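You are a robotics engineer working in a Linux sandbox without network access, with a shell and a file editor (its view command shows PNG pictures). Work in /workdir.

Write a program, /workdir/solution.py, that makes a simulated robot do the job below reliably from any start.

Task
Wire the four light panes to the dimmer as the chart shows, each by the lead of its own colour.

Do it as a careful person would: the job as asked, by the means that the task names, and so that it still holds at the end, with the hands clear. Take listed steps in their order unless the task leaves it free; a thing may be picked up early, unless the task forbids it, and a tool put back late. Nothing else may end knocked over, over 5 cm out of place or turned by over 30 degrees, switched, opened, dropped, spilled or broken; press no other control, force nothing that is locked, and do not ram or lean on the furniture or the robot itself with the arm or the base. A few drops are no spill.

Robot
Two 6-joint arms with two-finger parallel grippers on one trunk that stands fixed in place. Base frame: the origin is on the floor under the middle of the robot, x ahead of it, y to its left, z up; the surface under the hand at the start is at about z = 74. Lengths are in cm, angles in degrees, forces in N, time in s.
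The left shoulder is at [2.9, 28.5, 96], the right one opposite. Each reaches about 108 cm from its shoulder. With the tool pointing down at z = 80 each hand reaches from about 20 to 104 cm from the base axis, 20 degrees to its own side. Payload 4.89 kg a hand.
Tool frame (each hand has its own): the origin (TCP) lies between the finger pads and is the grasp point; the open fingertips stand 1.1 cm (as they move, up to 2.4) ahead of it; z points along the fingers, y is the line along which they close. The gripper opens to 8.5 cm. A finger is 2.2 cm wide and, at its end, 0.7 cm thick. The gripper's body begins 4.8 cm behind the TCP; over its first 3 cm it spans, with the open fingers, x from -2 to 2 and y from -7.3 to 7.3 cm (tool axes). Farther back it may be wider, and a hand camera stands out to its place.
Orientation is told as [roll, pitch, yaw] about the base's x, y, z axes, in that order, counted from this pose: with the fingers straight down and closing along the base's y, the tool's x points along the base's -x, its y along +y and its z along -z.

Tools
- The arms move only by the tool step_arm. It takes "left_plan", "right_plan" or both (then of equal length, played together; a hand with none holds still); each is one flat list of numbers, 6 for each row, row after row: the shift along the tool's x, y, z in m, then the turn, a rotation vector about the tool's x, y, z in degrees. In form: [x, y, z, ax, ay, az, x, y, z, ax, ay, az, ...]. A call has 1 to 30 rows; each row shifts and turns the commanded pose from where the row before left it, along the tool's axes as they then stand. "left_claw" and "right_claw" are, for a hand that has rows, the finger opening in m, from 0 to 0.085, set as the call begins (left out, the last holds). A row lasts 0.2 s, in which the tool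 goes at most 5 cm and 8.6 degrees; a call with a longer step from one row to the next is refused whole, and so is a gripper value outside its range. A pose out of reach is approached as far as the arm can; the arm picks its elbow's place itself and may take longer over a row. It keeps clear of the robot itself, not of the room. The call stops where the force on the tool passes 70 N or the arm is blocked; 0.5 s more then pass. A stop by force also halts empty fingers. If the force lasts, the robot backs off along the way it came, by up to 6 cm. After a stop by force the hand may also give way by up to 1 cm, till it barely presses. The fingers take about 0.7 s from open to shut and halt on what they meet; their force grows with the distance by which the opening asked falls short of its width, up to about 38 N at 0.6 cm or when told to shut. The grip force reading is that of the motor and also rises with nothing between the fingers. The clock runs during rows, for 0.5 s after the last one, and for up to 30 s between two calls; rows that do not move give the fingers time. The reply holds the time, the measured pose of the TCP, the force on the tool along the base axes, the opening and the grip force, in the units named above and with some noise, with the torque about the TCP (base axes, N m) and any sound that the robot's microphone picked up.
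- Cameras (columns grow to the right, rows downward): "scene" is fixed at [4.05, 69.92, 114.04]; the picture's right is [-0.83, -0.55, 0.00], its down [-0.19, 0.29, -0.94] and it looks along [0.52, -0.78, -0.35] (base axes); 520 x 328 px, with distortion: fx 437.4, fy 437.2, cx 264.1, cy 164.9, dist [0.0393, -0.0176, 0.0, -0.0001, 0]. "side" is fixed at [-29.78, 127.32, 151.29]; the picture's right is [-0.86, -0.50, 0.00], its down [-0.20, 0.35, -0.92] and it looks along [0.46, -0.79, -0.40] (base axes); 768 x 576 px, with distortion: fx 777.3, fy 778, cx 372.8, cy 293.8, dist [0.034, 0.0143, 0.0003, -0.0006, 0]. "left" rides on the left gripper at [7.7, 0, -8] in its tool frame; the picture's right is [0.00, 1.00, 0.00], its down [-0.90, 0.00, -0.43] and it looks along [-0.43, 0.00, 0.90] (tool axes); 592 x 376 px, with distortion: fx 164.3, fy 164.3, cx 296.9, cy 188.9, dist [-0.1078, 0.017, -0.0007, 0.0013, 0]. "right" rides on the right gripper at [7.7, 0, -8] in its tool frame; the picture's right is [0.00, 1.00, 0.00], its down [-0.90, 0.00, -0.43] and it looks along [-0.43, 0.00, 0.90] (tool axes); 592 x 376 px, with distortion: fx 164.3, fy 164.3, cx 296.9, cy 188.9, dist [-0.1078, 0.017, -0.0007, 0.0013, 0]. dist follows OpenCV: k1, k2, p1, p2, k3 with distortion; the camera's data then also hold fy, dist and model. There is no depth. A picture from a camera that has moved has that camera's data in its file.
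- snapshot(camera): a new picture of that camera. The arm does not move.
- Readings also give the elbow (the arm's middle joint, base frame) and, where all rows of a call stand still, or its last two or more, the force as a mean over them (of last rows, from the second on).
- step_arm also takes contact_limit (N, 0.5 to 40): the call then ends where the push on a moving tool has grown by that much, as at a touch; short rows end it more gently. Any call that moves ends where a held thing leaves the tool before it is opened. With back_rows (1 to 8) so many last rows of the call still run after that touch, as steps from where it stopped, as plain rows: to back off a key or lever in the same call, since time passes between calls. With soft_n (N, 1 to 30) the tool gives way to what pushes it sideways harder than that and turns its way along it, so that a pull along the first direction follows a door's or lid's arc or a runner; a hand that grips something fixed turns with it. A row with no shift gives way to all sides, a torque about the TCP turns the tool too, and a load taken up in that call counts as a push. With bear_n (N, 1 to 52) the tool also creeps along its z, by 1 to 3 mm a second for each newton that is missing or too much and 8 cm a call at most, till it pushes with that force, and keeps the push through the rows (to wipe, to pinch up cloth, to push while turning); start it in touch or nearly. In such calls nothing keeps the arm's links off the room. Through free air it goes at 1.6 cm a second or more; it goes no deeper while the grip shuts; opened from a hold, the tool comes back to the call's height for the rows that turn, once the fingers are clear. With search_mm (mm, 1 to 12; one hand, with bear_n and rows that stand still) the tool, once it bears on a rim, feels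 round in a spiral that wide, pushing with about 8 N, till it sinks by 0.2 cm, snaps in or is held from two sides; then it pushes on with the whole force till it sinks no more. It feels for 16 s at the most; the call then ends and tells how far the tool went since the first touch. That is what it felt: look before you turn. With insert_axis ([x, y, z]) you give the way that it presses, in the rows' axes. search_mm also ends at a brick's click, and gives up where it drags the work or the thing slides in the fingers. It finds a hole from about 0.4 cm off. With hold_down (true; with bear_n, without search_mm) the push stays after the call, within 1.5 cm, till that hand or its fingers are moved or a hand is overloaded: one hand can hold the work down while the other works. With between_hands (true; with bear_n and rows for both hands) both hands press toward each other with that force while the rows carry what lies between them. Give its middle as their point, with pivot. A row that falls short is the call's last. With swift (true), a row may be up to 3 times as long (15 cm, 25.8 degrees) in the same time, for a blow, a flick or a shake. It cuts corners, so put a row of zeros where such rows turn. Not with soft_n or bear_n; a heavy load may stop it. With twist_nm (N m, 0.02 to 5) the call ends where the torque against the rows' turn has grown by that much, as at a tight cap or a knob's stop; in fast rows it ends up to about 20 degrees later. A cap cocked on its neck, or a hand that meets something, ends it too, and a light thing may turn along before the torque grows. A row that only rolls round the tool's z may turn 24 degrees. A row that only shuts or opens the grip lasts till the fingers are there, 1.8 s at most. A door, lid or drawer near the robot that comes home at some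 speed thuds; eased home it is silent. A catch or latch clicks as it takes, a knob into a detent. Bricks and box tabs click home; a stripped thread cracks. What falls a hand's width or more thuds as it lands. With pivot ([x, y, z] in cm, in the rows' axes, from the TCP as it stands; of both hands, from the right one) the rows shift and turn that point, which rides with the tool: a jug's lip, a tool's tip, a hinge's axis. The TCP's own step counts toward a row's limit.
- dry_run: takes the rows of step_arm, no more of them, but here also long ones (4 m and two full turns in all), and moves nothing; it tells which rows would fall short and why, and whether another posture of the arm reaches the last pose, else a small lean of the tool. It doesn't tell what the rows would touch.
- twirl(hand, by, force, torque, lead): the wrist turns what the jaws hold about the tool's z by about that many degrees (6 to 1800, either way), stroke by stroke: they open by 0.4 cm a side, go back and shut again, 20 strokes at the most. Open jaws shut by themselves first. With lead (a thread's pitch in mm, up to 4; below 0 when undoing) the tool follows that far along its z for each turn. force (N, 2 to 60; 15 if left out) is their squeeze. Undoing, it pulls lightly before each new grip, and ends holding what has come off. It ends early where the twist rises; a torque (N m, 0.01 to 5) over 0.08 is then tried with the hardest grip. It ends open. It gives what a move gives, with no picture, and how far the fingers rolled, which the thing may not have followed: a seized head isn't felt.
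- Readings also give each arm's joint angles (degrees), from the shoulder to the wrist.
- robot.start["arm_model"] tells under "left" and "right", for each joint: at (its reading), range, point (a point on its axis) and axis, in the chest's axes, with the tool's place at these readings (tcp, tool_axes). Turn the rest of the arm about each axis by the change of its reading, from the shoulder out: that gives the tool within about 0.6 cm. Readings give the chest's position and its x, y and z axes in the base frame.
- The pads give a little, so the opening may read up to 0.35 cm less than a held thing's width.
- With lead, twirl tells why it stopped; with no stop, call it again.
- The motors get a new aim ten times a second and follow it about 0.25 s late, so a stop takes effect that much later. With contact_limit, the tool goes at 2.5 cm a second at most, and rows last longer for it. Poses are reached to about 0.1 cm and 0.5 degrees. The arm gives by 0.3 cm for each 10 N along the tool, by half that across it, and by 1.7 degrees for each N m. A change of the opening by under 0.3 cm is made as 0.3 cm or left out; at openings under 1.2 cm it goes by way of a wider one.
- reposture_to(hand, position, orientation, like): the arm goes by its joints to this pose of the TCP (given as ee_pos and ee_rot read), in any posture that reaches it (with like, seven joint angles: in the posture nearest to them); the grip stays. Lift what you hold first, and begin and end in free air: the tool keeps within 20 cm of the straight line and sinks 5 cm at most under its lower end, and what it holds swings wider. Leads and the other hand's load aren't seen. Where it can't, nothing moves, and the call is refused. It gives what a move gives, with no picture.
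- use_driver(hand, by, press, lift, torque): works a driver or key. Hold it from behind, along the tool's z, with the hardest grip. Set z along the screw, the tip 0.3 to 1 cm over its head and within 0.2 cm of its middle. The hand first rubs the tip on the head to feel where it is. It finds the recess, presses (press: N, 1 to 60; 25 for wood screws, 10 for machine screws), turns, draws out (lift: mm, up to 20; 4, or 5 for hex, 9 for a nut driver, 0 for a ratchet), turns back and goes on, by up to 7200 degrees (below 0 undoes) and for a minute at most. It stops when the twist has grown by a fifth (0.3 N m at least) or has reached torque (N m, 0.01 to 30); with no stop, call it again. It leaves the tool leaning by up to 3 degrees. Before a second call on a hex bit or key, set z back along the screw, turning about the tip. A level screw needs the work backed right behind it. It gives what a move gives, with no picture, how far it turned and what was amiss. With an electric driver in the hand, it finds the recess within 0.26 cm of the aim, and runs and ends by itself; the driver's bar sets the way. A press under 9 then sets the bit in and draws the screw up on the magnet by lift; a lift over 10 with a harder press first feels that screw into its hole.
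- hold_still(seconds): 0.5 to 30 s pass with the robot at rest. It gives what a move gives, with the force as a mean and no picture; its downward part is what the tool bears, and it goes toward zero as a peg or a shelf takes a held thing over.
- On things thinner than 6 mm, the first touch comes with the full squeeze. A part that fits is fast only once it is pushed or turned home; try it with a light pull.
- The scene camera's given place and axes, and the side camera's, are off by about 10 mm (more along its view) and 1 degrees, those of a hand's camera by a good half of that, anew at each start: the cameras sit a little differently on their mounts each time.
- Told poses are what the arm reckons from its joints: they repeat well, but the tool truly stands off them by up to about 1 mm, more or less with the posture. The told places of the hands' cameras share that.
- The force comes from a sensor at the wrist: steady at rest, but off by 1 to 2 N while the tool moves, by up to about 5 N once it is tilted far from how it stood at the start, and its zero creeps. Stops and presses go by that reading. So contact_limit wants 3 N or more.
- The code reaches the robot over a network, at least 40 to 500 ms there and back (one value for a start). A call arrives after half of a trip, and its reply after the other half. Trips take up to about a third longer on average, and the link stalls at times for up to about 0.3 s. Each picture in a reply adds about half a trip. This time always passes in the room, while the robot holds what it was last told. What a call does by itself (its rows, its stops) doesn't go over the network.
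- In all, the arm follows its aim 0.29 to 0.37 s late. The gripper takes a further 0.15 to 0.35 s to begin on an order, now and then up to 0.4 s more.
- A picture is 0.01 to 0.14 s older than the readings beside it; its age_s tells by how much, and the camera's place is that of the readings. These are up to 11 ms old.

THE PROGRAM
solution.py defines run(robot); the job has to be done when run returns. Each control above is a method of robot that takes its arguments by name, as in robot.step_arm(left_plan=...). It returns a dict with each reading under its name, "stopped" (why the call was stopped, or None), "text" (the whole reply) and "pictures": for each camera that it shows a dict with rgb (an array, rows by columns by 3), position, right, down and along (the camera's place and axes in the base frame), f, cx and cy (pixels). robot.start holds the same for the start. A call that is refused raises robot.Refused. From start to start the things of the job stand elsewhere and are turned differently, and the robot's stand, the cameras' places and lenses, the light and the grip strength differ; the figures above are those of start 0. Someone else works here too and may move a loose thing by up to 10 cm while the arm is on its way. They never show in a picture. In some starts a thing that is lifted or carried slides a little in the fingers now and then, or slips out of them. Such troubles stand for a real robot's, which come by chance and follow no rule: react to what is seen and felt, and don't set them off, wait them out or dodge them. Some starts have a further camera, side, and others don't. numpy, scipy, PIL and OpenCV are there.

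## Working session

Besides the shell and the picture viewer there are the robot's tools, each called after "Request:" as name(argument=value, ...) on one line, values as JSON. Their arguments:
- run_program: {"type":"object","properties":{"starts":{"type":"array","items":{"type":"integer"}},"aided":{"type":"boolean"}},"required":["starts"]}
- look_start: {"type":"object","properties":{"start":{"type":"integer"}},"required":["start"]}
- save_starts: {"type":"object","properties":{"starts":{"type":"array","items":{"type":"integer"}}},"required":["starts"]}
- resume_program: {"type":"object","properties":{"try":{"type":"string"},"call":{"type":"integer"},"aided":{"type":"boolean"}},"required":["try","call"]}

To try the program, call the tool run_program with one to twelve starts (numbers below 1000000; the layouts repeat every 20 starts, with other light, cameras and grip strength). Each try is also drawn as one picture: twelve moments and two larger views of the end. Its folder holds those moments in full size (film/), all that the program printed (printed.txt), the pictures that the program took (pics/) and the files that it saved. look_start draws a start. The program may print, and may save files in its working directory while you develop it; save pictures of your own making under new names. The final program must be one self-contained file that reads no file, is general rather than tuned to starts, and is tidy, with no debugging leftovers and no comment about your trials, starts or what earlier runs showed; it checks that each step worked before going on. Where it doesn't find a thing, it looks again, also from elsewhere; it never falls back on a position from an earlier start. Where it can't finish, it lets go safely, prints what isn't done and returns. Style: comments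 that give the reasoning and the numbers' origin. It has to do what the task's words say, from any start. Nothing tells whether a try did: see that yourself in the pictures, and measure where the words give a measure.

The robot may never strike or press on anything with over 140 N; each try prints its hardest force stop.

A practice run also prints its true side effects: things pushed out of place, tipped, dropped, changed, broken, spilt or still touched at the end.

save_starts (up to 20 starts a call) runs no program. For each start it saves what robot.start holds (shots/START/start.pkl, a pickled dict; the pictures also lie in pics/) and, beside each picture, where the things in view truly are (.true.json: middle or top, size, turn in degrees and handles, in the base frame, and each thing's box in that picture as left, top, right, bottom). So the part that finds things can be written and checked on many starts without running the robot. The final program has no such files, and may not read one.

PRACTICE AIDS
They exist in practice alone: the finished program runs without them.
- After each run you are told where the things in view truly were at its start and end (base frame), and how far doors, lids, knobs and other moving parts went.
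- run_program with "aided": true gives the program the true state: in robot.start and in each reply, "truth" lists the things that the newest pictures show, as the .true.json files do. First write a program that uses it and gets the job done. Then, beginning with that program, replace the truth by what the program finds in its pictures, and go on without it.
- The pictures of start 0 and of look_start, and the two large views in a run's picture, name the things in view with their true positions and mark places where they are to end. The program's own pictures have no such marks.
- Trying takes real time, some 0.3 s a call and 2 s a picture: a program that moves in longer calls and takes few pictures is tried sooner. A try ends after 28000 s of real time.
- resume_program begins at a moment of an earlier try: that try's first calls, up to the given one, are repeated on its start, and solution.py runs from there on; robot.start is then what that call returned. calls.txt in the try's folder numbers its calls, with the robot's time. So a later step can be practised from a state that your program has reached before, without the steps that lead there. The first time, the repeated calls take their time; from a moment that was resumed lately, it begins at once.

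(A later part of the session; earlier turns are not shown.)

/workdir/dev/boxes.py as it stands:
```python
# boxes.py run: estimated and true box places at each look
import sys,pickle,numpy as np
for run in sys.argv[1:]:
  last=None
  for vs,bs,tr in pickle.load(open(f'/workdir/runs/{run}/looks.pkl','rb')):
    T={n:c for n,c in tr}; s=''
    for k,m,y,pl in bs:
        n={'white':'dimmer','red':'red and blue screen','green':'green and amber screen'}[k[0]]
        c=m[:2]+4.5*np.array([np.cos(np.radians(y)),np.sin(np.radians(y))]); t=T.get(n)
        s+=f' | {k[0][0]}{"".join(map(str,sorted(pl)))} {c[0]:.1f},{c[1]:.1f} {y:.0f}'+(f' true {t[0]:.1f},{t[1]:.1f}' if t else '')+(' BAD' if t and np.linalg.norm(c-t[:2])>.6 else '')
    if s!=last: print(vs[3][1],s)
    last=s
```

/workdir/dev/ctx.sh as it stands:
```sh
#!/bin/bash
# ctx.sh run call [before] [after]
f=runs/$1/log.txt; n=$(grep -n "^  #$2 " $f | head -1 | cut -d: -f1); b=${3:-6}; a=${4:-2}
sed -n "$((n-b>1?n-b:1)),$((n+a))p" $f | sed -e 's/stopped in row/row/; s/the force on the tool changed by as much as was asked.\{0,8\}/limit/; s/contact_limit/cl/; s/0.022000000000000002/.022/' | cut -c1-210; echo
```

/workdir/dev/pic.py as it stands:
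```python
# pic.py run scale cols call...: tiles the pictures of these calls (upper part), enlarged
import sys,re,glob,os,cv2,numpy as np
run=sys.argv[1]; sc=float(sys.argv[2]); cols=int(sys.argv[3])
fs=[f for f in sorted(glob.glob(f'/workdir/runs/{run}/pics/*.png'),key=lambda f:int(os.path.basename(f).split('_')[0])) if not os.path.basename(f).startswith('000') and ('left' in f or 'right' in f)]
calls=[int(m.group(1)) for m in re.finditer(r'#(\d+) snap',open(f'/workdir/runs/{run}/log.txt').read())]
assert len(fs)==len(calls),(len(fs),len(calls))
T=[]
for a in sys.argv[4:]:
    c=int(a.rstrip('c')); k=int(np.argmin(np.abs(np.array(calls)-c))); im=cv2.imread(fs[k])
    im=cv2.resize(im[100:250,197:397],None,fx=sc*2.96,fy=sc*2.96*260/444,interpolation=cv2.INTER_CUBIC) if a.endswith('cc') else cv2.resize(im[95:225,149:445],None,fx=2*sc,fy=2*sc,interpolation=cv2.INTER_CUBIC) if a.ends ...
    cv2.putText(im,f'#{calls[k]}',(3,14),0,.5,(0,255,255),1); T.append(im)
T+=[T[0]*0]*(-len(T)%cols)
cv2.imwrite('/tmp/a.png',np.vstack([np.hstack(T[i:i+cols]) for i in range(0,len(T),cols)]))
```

View /workdir/runs/030_start54/film.png

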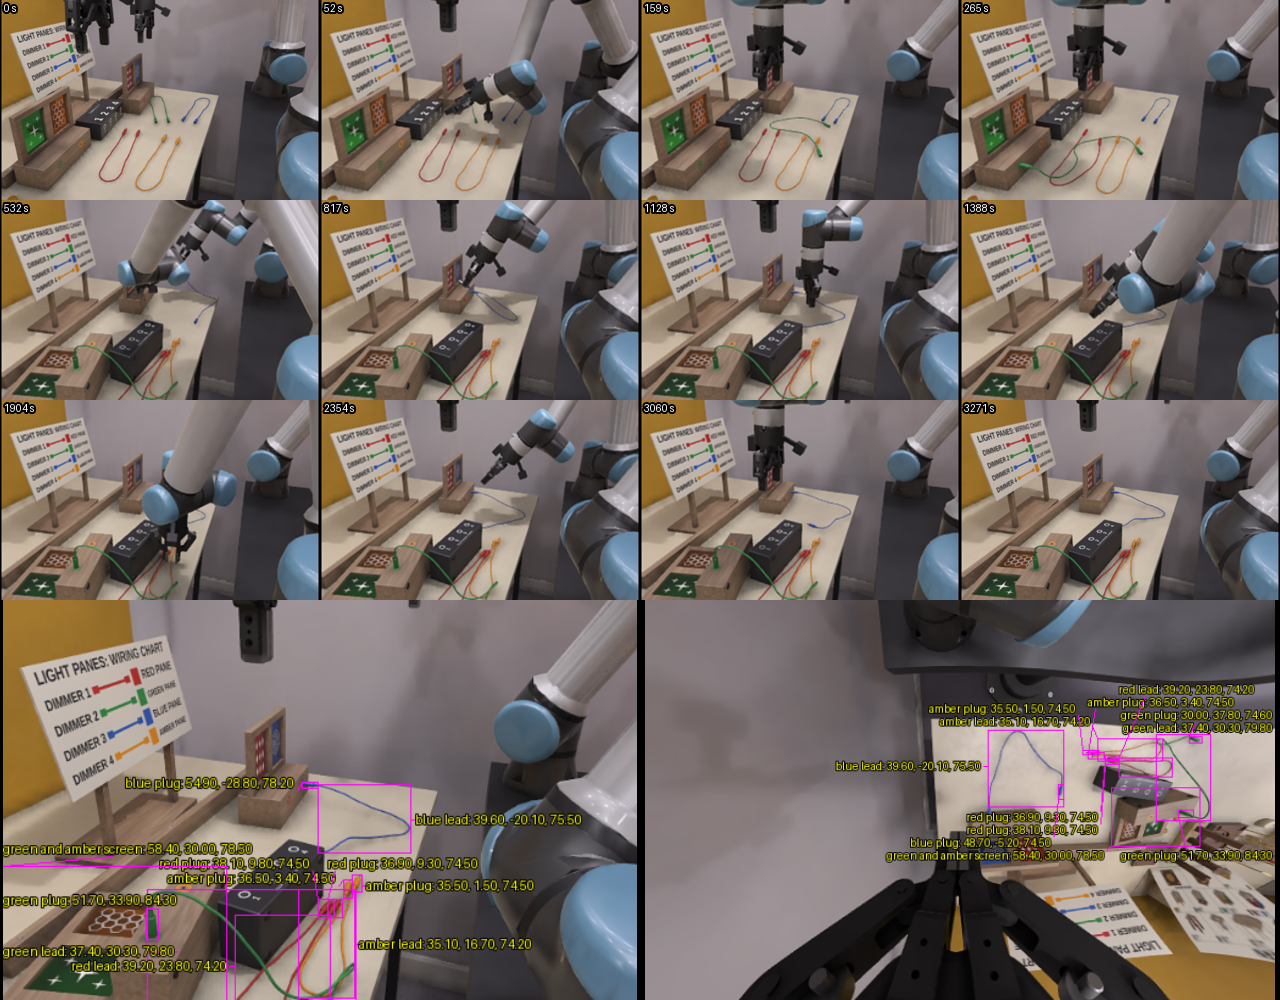

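```bash
cd /workdir && dev/ctx.sh 030_start54 193 0 26 | grep -v follow_box | cut -c1-200; python dev/pic.py 030_start54 1.5 2 175 179 188 192 196 208
```

```text
  #193 snap right
< pairings ((Plug(red [46.51,4.98,74.55] h-88 s0.96) red 0) (Plug(red [49.44,1.21,74.55] h-108 s0.96) white 0))
< pairings ((Plug(amber [35.74,1.33,74.55] h-92 s0.99) white 3) (Plug(amber [42.20,3.11,74.55] h-84 s0.98) green 1))
< pairings ((Plug(blue [37.56,-15.08,74.55] h86 s0.98) red 1) (Plug(blue [32.78,-14.74,74.55] h86 s0.97) white 2))
< grasp_for Grasp(left red [46.51,4.98] h-88 s0.96 to=('red', 0) [46.50,5.23,76.47] [0,0,-88] o2.2) Plug(red [46.51,4.98,74.55] h-88 s0.96)
< choose Grasp(left red [46.51,4.98] h-88 s0.96 to=('red', 0) [46.50,5.23,76.47] [0,0,-88] o2.2) 
> take (Grasp(left red [46.51,4.98] h-88 s0.96 to=('red', 0) [46.50,5.23,76.47] [0,0,-88] o2.2))
  #194 t455/439 R 11r [36.09,-38.02,117.92] [0.2,0.2,0.0] F[0.3,0.7,0.0] g0.0 {'right_claw': 0.0} 
  #195 t459/441 L 14r [46.51,5.23,85.04] [0.1,0.2,-88.4] F[-0.4,0.7,0.1] g2.16 {'left_claw': 0.022} 
  #196 snap left
< aim Grasp(left red [46.56,4.78] h-90 s0.98 to=('red', 0) [46.56,5.03,76.47] [0,0,-90] o2.2) 
  #197 t462/446 L 3r [46.54,5.06,80.45] [0.1,-0.2,-89.9] F[-0.4,0.5,0.1] g2.16 {'cl': 6} 
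  #198 snap left
< aim Grasp(left red [46.56,4.78] h-90 s0.98 to=('red', 0) [46.56,5.03,76.47] [0,0,-90] o2.2) 
  #199 t465/450 L 2r [46.54,4.96,77.27] [-0.5,0.1,-89.9] F[-0.5,0.4,0.0] g2.16 {'cl': 6} 
  #200 t467/453 L 5r [46.66,4.97,76.77] [0.2,-0.2,-90.4] F[-0.6,0.5,1.1] g2.16 {'cl': 4} STOP row 5 (left hand): limit
  #201 t468/455 L 2r [46.63,4.99,76.85] [0.1,-0.3,-90.4] F[-0.2,0.4,0.0] g2.16  
  #202 t470/457 L 1r [46.68,4.97,77.48] [0.2,-0.3,-90.3] F[-0.7,-0.6,13.9] g0.2 {'left_claw': 0.0} 
  #203 t472/461 L 1r [46.67,4.98,77.49] [0.1,-0.3,-90.4] F[0.1,0.2,-0.1] g2.19 {'left_claw': 0.022} 
! TROUBLE in take : the fingers shut to 0.2 cm, which is not the plug's width
  #204 t473/462 L 2r [46.61,4.97,84.31] [0.2,-0.3,-90.4] F[-0.1,0.2,-1.0] g2.19  
  #205 t477/468 L 15r [35.82,37.83,118.18] [0.3,-0.1,0.2] F[0.6,-0.3,-2.1] g0.2 {'left_claw': 0.0}  heard: pop
> look_over ((47 14 24))
  #206 t480/473 R 12r [44.17,-14.24,90.96] [-0.2,-40.0,0.3] F[0.5,0.5,-0.7] g8.52 {'right_claw': 0.085} 
  #207 t483/477 L 12r [44.14,13.79,90.98] [-0.1,-39.6,-0.1] F[0.6,-0.3,-2.7] g8.52 {'left_claw': 0.085}  heard: thud
  #208 snap left
  #209 snap right
```

View /tmp/a.png

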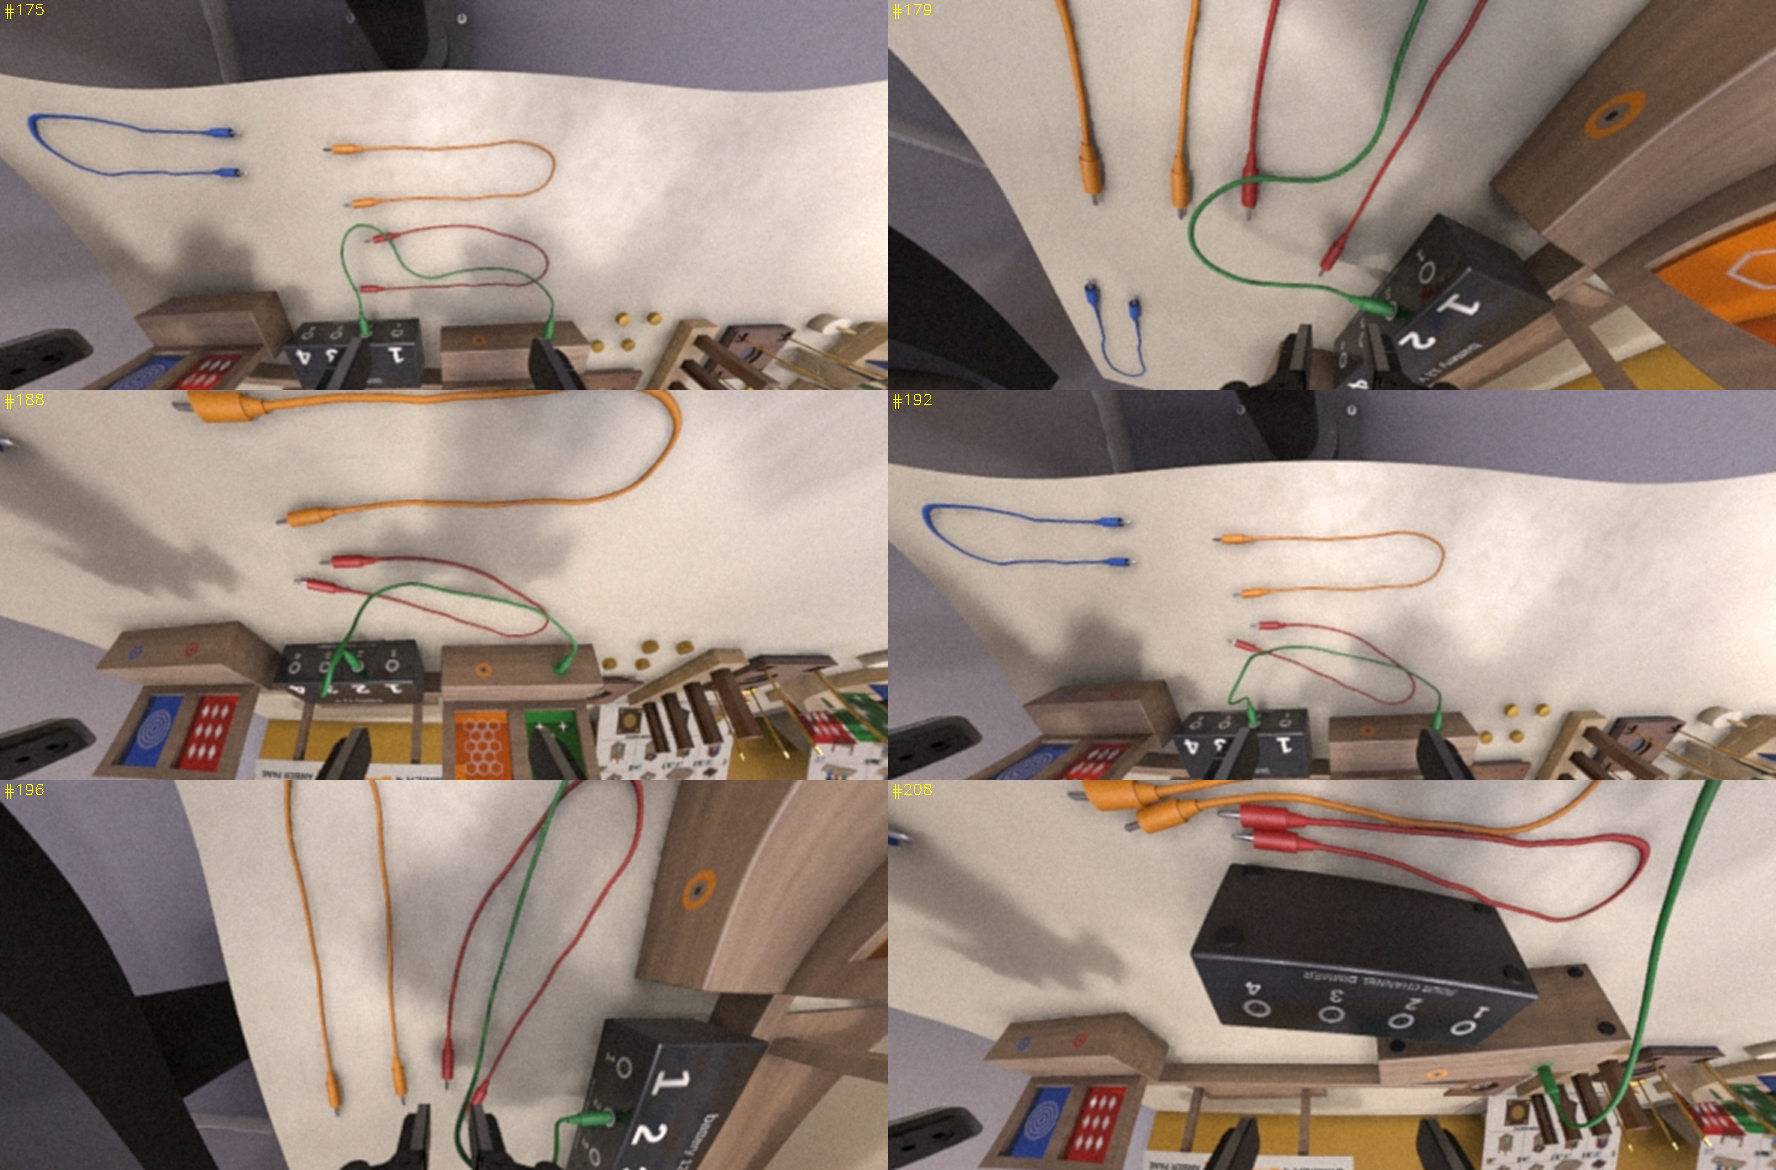

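```bash
cd /workdir && python dev/boxes.py 030_start74 | head -30 | cut -c1-150; grep -n "TROUBLE in\|^> take\|^> press_again\|^> plug_in\|^> draw_out\|70 N\|heard: [^s]" runs/030_start74/log.txt | grep -v "in plug_in" | cut -c1-190 | sed -n 1,60p; echo; grep -n "70 N" runs/030_start44/log.txt | cut -c1-100
```

```text
42  | w 64.7,0.1 3 true 64.7,0.0 | r 60.2,-23.1 4 true 60.3,-23.2 | g 65.3,23.9 2 true 65.3,23.9
67  | w 64.7,0.1 3 true 64.7,0.0 | r 60.2,-23.2 4 true 60.2,-23.2 | g 65.3,23.9 2 true 65.3,23.9
114  | w 64.7,0.1 4 true 64.7,0.0 | r 60.2,-23.2 4 true 60.2,-23.2 | g0 65.3,23.9 2 true 65.3,23.8
132  | w 64.8,0.1 3 true 64.7,0.0 | r 60.3,-23.2 4 true 60.2,-23.2 | g0 65.3,23.9 2 true 65.3,23.8
179  | w1 64.7,0.1 3 true 64.7,0.0 | r 60.2,-23.2 4 true 60.2,-23.2 | g0 65.2,23.9 2 true 65.3,23.8
215  | w1 64.7,0.1 3 true 64.7,0.0 | r 60.3,-23.2 4 true 60.2,-23.2 | g0 65.2,23.9 2 true 65.3,23.8
234  | w1 64.7,0.1 3 true 64.7,0.0 | r 60.2,-23.2 4 true 60.2,-23.2 | g0 65.2,23.9 2 true 65.3,23.8
251  | w1 64.7,0.1 4 true 64.7,0.0 | r 60.2,-23.2 4 true 60.2,-23.2 | g0 65.3,23.9 2 true 65.3,23.8
297  | w1 64.7,0.1 3 true 64.7,0.0 | r0 60.1,-23.1 4 true 60.3,-23.2 | g0 65.3,23.9 2 true 65.3,23.8
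317  | w1 64.7,0.1 4 true 64.7,0.0 | r0 60.1,-23.1 4 true 60.3,-23.2 | g0 65.2,23.9 2 true 65.3,23.8
334  | w1 64.7,0.1 3 true 64.7,0.0 | r0 60.1,-23.1 4 true 60.3,-23.2 | g0 65.3,23.9 2 true 65.3,23.8
377  | w01 64.7,0.1 4 true 64.7,0.0 | r0 60.1,-23.1 4 true 60.3,-23.2 | g0 65.2,23.9 2 true 65.3,23.8
427  | w01 64.7,0.1 4 true 64.7,0.0 | r0 60.1,-23.1 4 true 60.3,-23.2 | g01 65.2,23.9 2 true 65.3,23.9
473  | w01 64.7,0.1 4 true 64.7,0.0 | r01 60.1,-23.2 4 true 60.2,-23.2 | g01 65.2,23.9 2 true 65.3,23.9
519  | w013 63.6,1.4 23 true 64.7,0.0 BAD | r01 60.1,-23.2 4 true 60.2,-23.2 | g01 65.2,23.9 2 true 65.3,23.9
593  | w013 64.6,-0.5 -5 true 64.3,0.0 BAD | r01 60.1,-23.2 4 true 60.2,-23.2 | g01 65.2,23.9 2 true 65.3,23.8
665  | w0123 63.8,0.7 11 true 63.1,-0.6 BAD | r01 60.1,-23.2 4 true 60.2,-23.2 | g01 65.2,23.9 2 true 65.3,23.8
49:> draw_out (Box(red [55.72,-23.47,78.31] 4.3 []) green [55.5,-25.9,74.2])
50:> take (Grasp(left green [47.41,-9.79] h114 s0.95 to=None [47.41,-9.79,76.47] [0,0,-66] o2.2))
91:> take (Grasp(left green [35.48,-10.28] h147 s0.98 to=('green', 0) [35.69,-10.41,76.47] [0,0,-213] o2.2))
102:> plug_in (Box(green [60.80,23.73,78.27] 2.2 []) 0)
157:> take (Grasp(left green [33.78,7.31] h130 s0.96 to=None [33.07,8.14,76.47] [0,0,-50] o2.2))
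188:> take (Grasp(left green [38.90,-3.41] h140 s0.92 to=('white', 1) [39.09,-3.58,76.47] [0,0,-210] o2.2))
199:> plug_in (Box(white [60.29,-0.20,78.23] 3.4 []) 1)
253:> take (Grasp(left red [55.01,2.13] h-88 s0.91 to=None [54.61,3.87,76.70] [0,-20,-64] o2.8))
263:  #187 t407/418 L 2r [54.55,3.68,77.30] [0.3,-20.0,-63.7] F[-0.3,-0.3,1.0] g0.0  STOP row 2 (left hand): the force on the tool passed its limit at 70 N (the readings are from a
264:! TROUBLE in carry : a cord holds the hand back
284:> take (Grasp(left red [47.45,4.17] h-76 s0.83 to=None [47.71,3.10,76.47] [0,0,-76] o2.2))
314:> take (Grasp(left red [47.17,11.75] h-74 s0.80 to=None [46.89,12.71,76.47] [0,0,-74] o2.2))
345:> take (Grasp(left red [54.30,3.53] h-88 s0.86 to=None [54.02,11.92,76.47] [0,0,-88] o2.2 CORD))
373:> take (Grasp(left red [46.93,7.11] h-104 s0.91 to=('red', 0) [46.98,7.35,76.47] [0,0,-104] o2.2))
384:> plug_in (Box(red [55.72,-23.49,78.22] 4.2 []) 0)
437:> take (Grasp(left red [42.55,16.03] h-74 s0.91 to=None [42.26,16.99,76.47] [0,0,-74] o2.2))
469:> take (Grasp(left red [42.15,19.49] h160 s0.91 to=None [46.37,17.92,76.47] [0,0,-20] o2.2 CORD))
497:> take (Grasp(left red [48.22,16.01] h-130 s0.82 to=('white', 0) [48.38,16.20,76.47] [0,0,-130] o2.2))
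508:> plug_in (Box(white [60.25,-0.19,78.23] 3.4 [1]) 0)
557:> take (Grasp(right amber [42.05,2.97] h-86 s0.98 to=('green', 1) [42.03,3.22,76.47] [0,0,-86] o2.2))
569:> plug_in (Box(green [60.75,23.69,78.27] 2.4 [0]) 1)
624:> take (Grasp(right blue [37.58,-14.99] h86 s0.98 to=('red', 1) [37.56,-15.24,76.47] [0,0,86] o2.2))
635:> plug_in (Box(red [55.61,-23.44,78.27] 4.4 [0]) 1)
687:> take (Grasp(right amber [35.79,1.48] h-92 s0.98 to=('white', 3) [35.80,1.73,76.47] [0,0,-92] o2.2))
698:> plug_in (Box(white [60.25,-0.22,78.22] 3.5 [1, 0]) 3)
749:> take (Grasp(right blue [32.85,-14.65] h86 s0.97 to=('white', 2) [32.83,-14.90,76.47] [0,0,86] o2.2))
760:> plug_in (Box(white [59.45,-0.42,78.27] 23.2 [1, 0, 3]) 2)
816:! TROUBLE in push_home : the plug did not latch
842:> take (Grasp(right blue [43.08,-6.43] h33 s0.98 to=('white', 2) [42.87,-6.56,76.47] [0,0,33] o2.2))
853:> plug_in (Box(white [60.14,-0.14,78.27] -4.8 [1, 0, 3]) 2)
907:! TROUBLE in push_home : the plug did not latch
913:! TROUBLE in carry : a cord holds the hand back
915:! TROUBLE in carry : a cord holds the hand back
917:! TROUBLE in carry : a cord holds the hand back
933:> draw_out (Box(white [59.39,-0.21,78.27] 11.2 [1, 0, 3, 2]) blue [60.0,-5.2,74.1])
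935:> press_again (Box(white [59.39,-0.21,78.27] 11.2 [1, 0, 3, 2]) 2)
947:! TROUBLE in press_again : something is in the way of the fingers
964:> press_again (Box(white [59.39,-0.21,78.27] 11.2 [1, 0, 3, 2]) 2)
976:! TROUBLE in press_again : something is in the way of the fingers
993:> press_again (Box(white [59.39,-0.21,78.27] 11.2 [1, 0, 3, 2]) 2)
1005:! TROUBLE in press_again : something is in the way of the fingers
1022:> press_again (Box(white [59.39,-0.21,78.27] 11.2 [1, 0, 3, 2]) 2)
1034:! TROUBLE in press_again : something is in the way of the fingers
1051:> press_again (Box(white [59.39,-0.21,78.27] 11.2 [1, 0, 3, 2]) 2)
1063:! TROUBLE in press_again : something is in the way of the fingers
1080:> press_again (Box(white [59.39,-0.21,78.27] 11.2 [1, 0, 3, 2]) 2)
1092:! TROUBLE in press_again : something is in the way of the fingers
1109:> press_again (Box(white [59.39,-0.21,78.27] 11.2 [1, 0, 3, 2]) 2)
1121:! TROUBLE in press_again : something is in the way of the fingers
1138:> press_again (Box(white [59.39,-0.21,78.27] 11.2 [1, 0, 3, 2]) 2)
1150:! TROUBLE in press_again : something is in the way of the fingers
1167:> press_again (Box(white [59.39,-0.21,78.27] 11.2 [1, 0, 3, 2]) 2)
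1179:! TROUBLE in press_again : something is in the way of the fingers
1196:> press_again (Box(white [59.39,-0.21,78.27] 11.2 [1, 0, 3, 2]) 2)
1208:! TROUBLE in press_again : something is in the way of the fingers
1225:> press_again (Box(white [59.39,-0.21,78.27] 11.2 [1, 0, 3, 2]) 2)
1237:! TROUBLE in press_again : something is in the way of the fingers
1254:> press_again (Box(white [59.39,-0.21,78.27] 11.2 [1, 0, 3, 2]) 2)
1266:! TROUBLE in press_again : something is in the way of the fingers
1283:> press_again (Box(white [59.39,-0.21,78.27] 11.2 [1, 0, 3, 2]) 2)

647:  #462 t969/1198 R 3r [55.12,-7.08,80.97] [12.4,-6.8,1.8] F[-2.6,-1.0,3.7] g2.16  STOP row 3 (le
```

```bash
cd /workdir; ls; ls src dev; wc -l src/*.py; cat dev/mk.sh
```

```text
__pycache__
dev
pics
runs
shots
solution.py
src
src_v1
src_v2
src_v3
src_v4
start0
survey
dev:
base.py
boxes.py
cache.py
cal.pkl
cam.py
ctx.sh
dbg.py
e1.py
e2.py
e3.py
ed.py
lib.py
m_left0.png
m_left1.png
m_right0.png
m_right1.png
m_scene0.png
m_scene1.png
mk.sh
mock.py
mock2.py
mont.py
ov.py
pic.py
probe.py
pulls.py
push.py
push2.py
rp.py
summ.py
t.png
t1.py
t10.py
t11.py
t12.py
t13.py
t14.py
t15.py
t16.py
t17.py
t18.py
t19.py
t2.png
t2.py
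t20.py
t21.py
t3.py
t4.py
t5.py
t6.py
t7.py
t8.py
t9.py
takes.py
tile.py
v1.py
v2.py
v3.py
v4.py
v5.py
v6.py
w1.py
w2.py
w3.py
w4.py
w5.py
w6.py
x1.py
x2.py
x3.py

src:
a_head.py
b_view.py
c_rings.py
d_plugs.py
e_arm.py
f_rig.py
g_plan.py
h_job.py
   47 src/a_head.py
   84 src/b_view.py
  167 src/c_rings.py
  216 src/d_plugs.py
  131 src/e_arm.py
  116 src/f_rig.py
  177 src/g_plan.py
  593 src/h_job.py
 1531 total
#!/bin/bash
# mk.sh [extra files]: builds solution.py from src, with dev files appended
cd /workdir; cat src/[a-x]_*.py "$@" > solution.py; python -m py_compile solution.py
```

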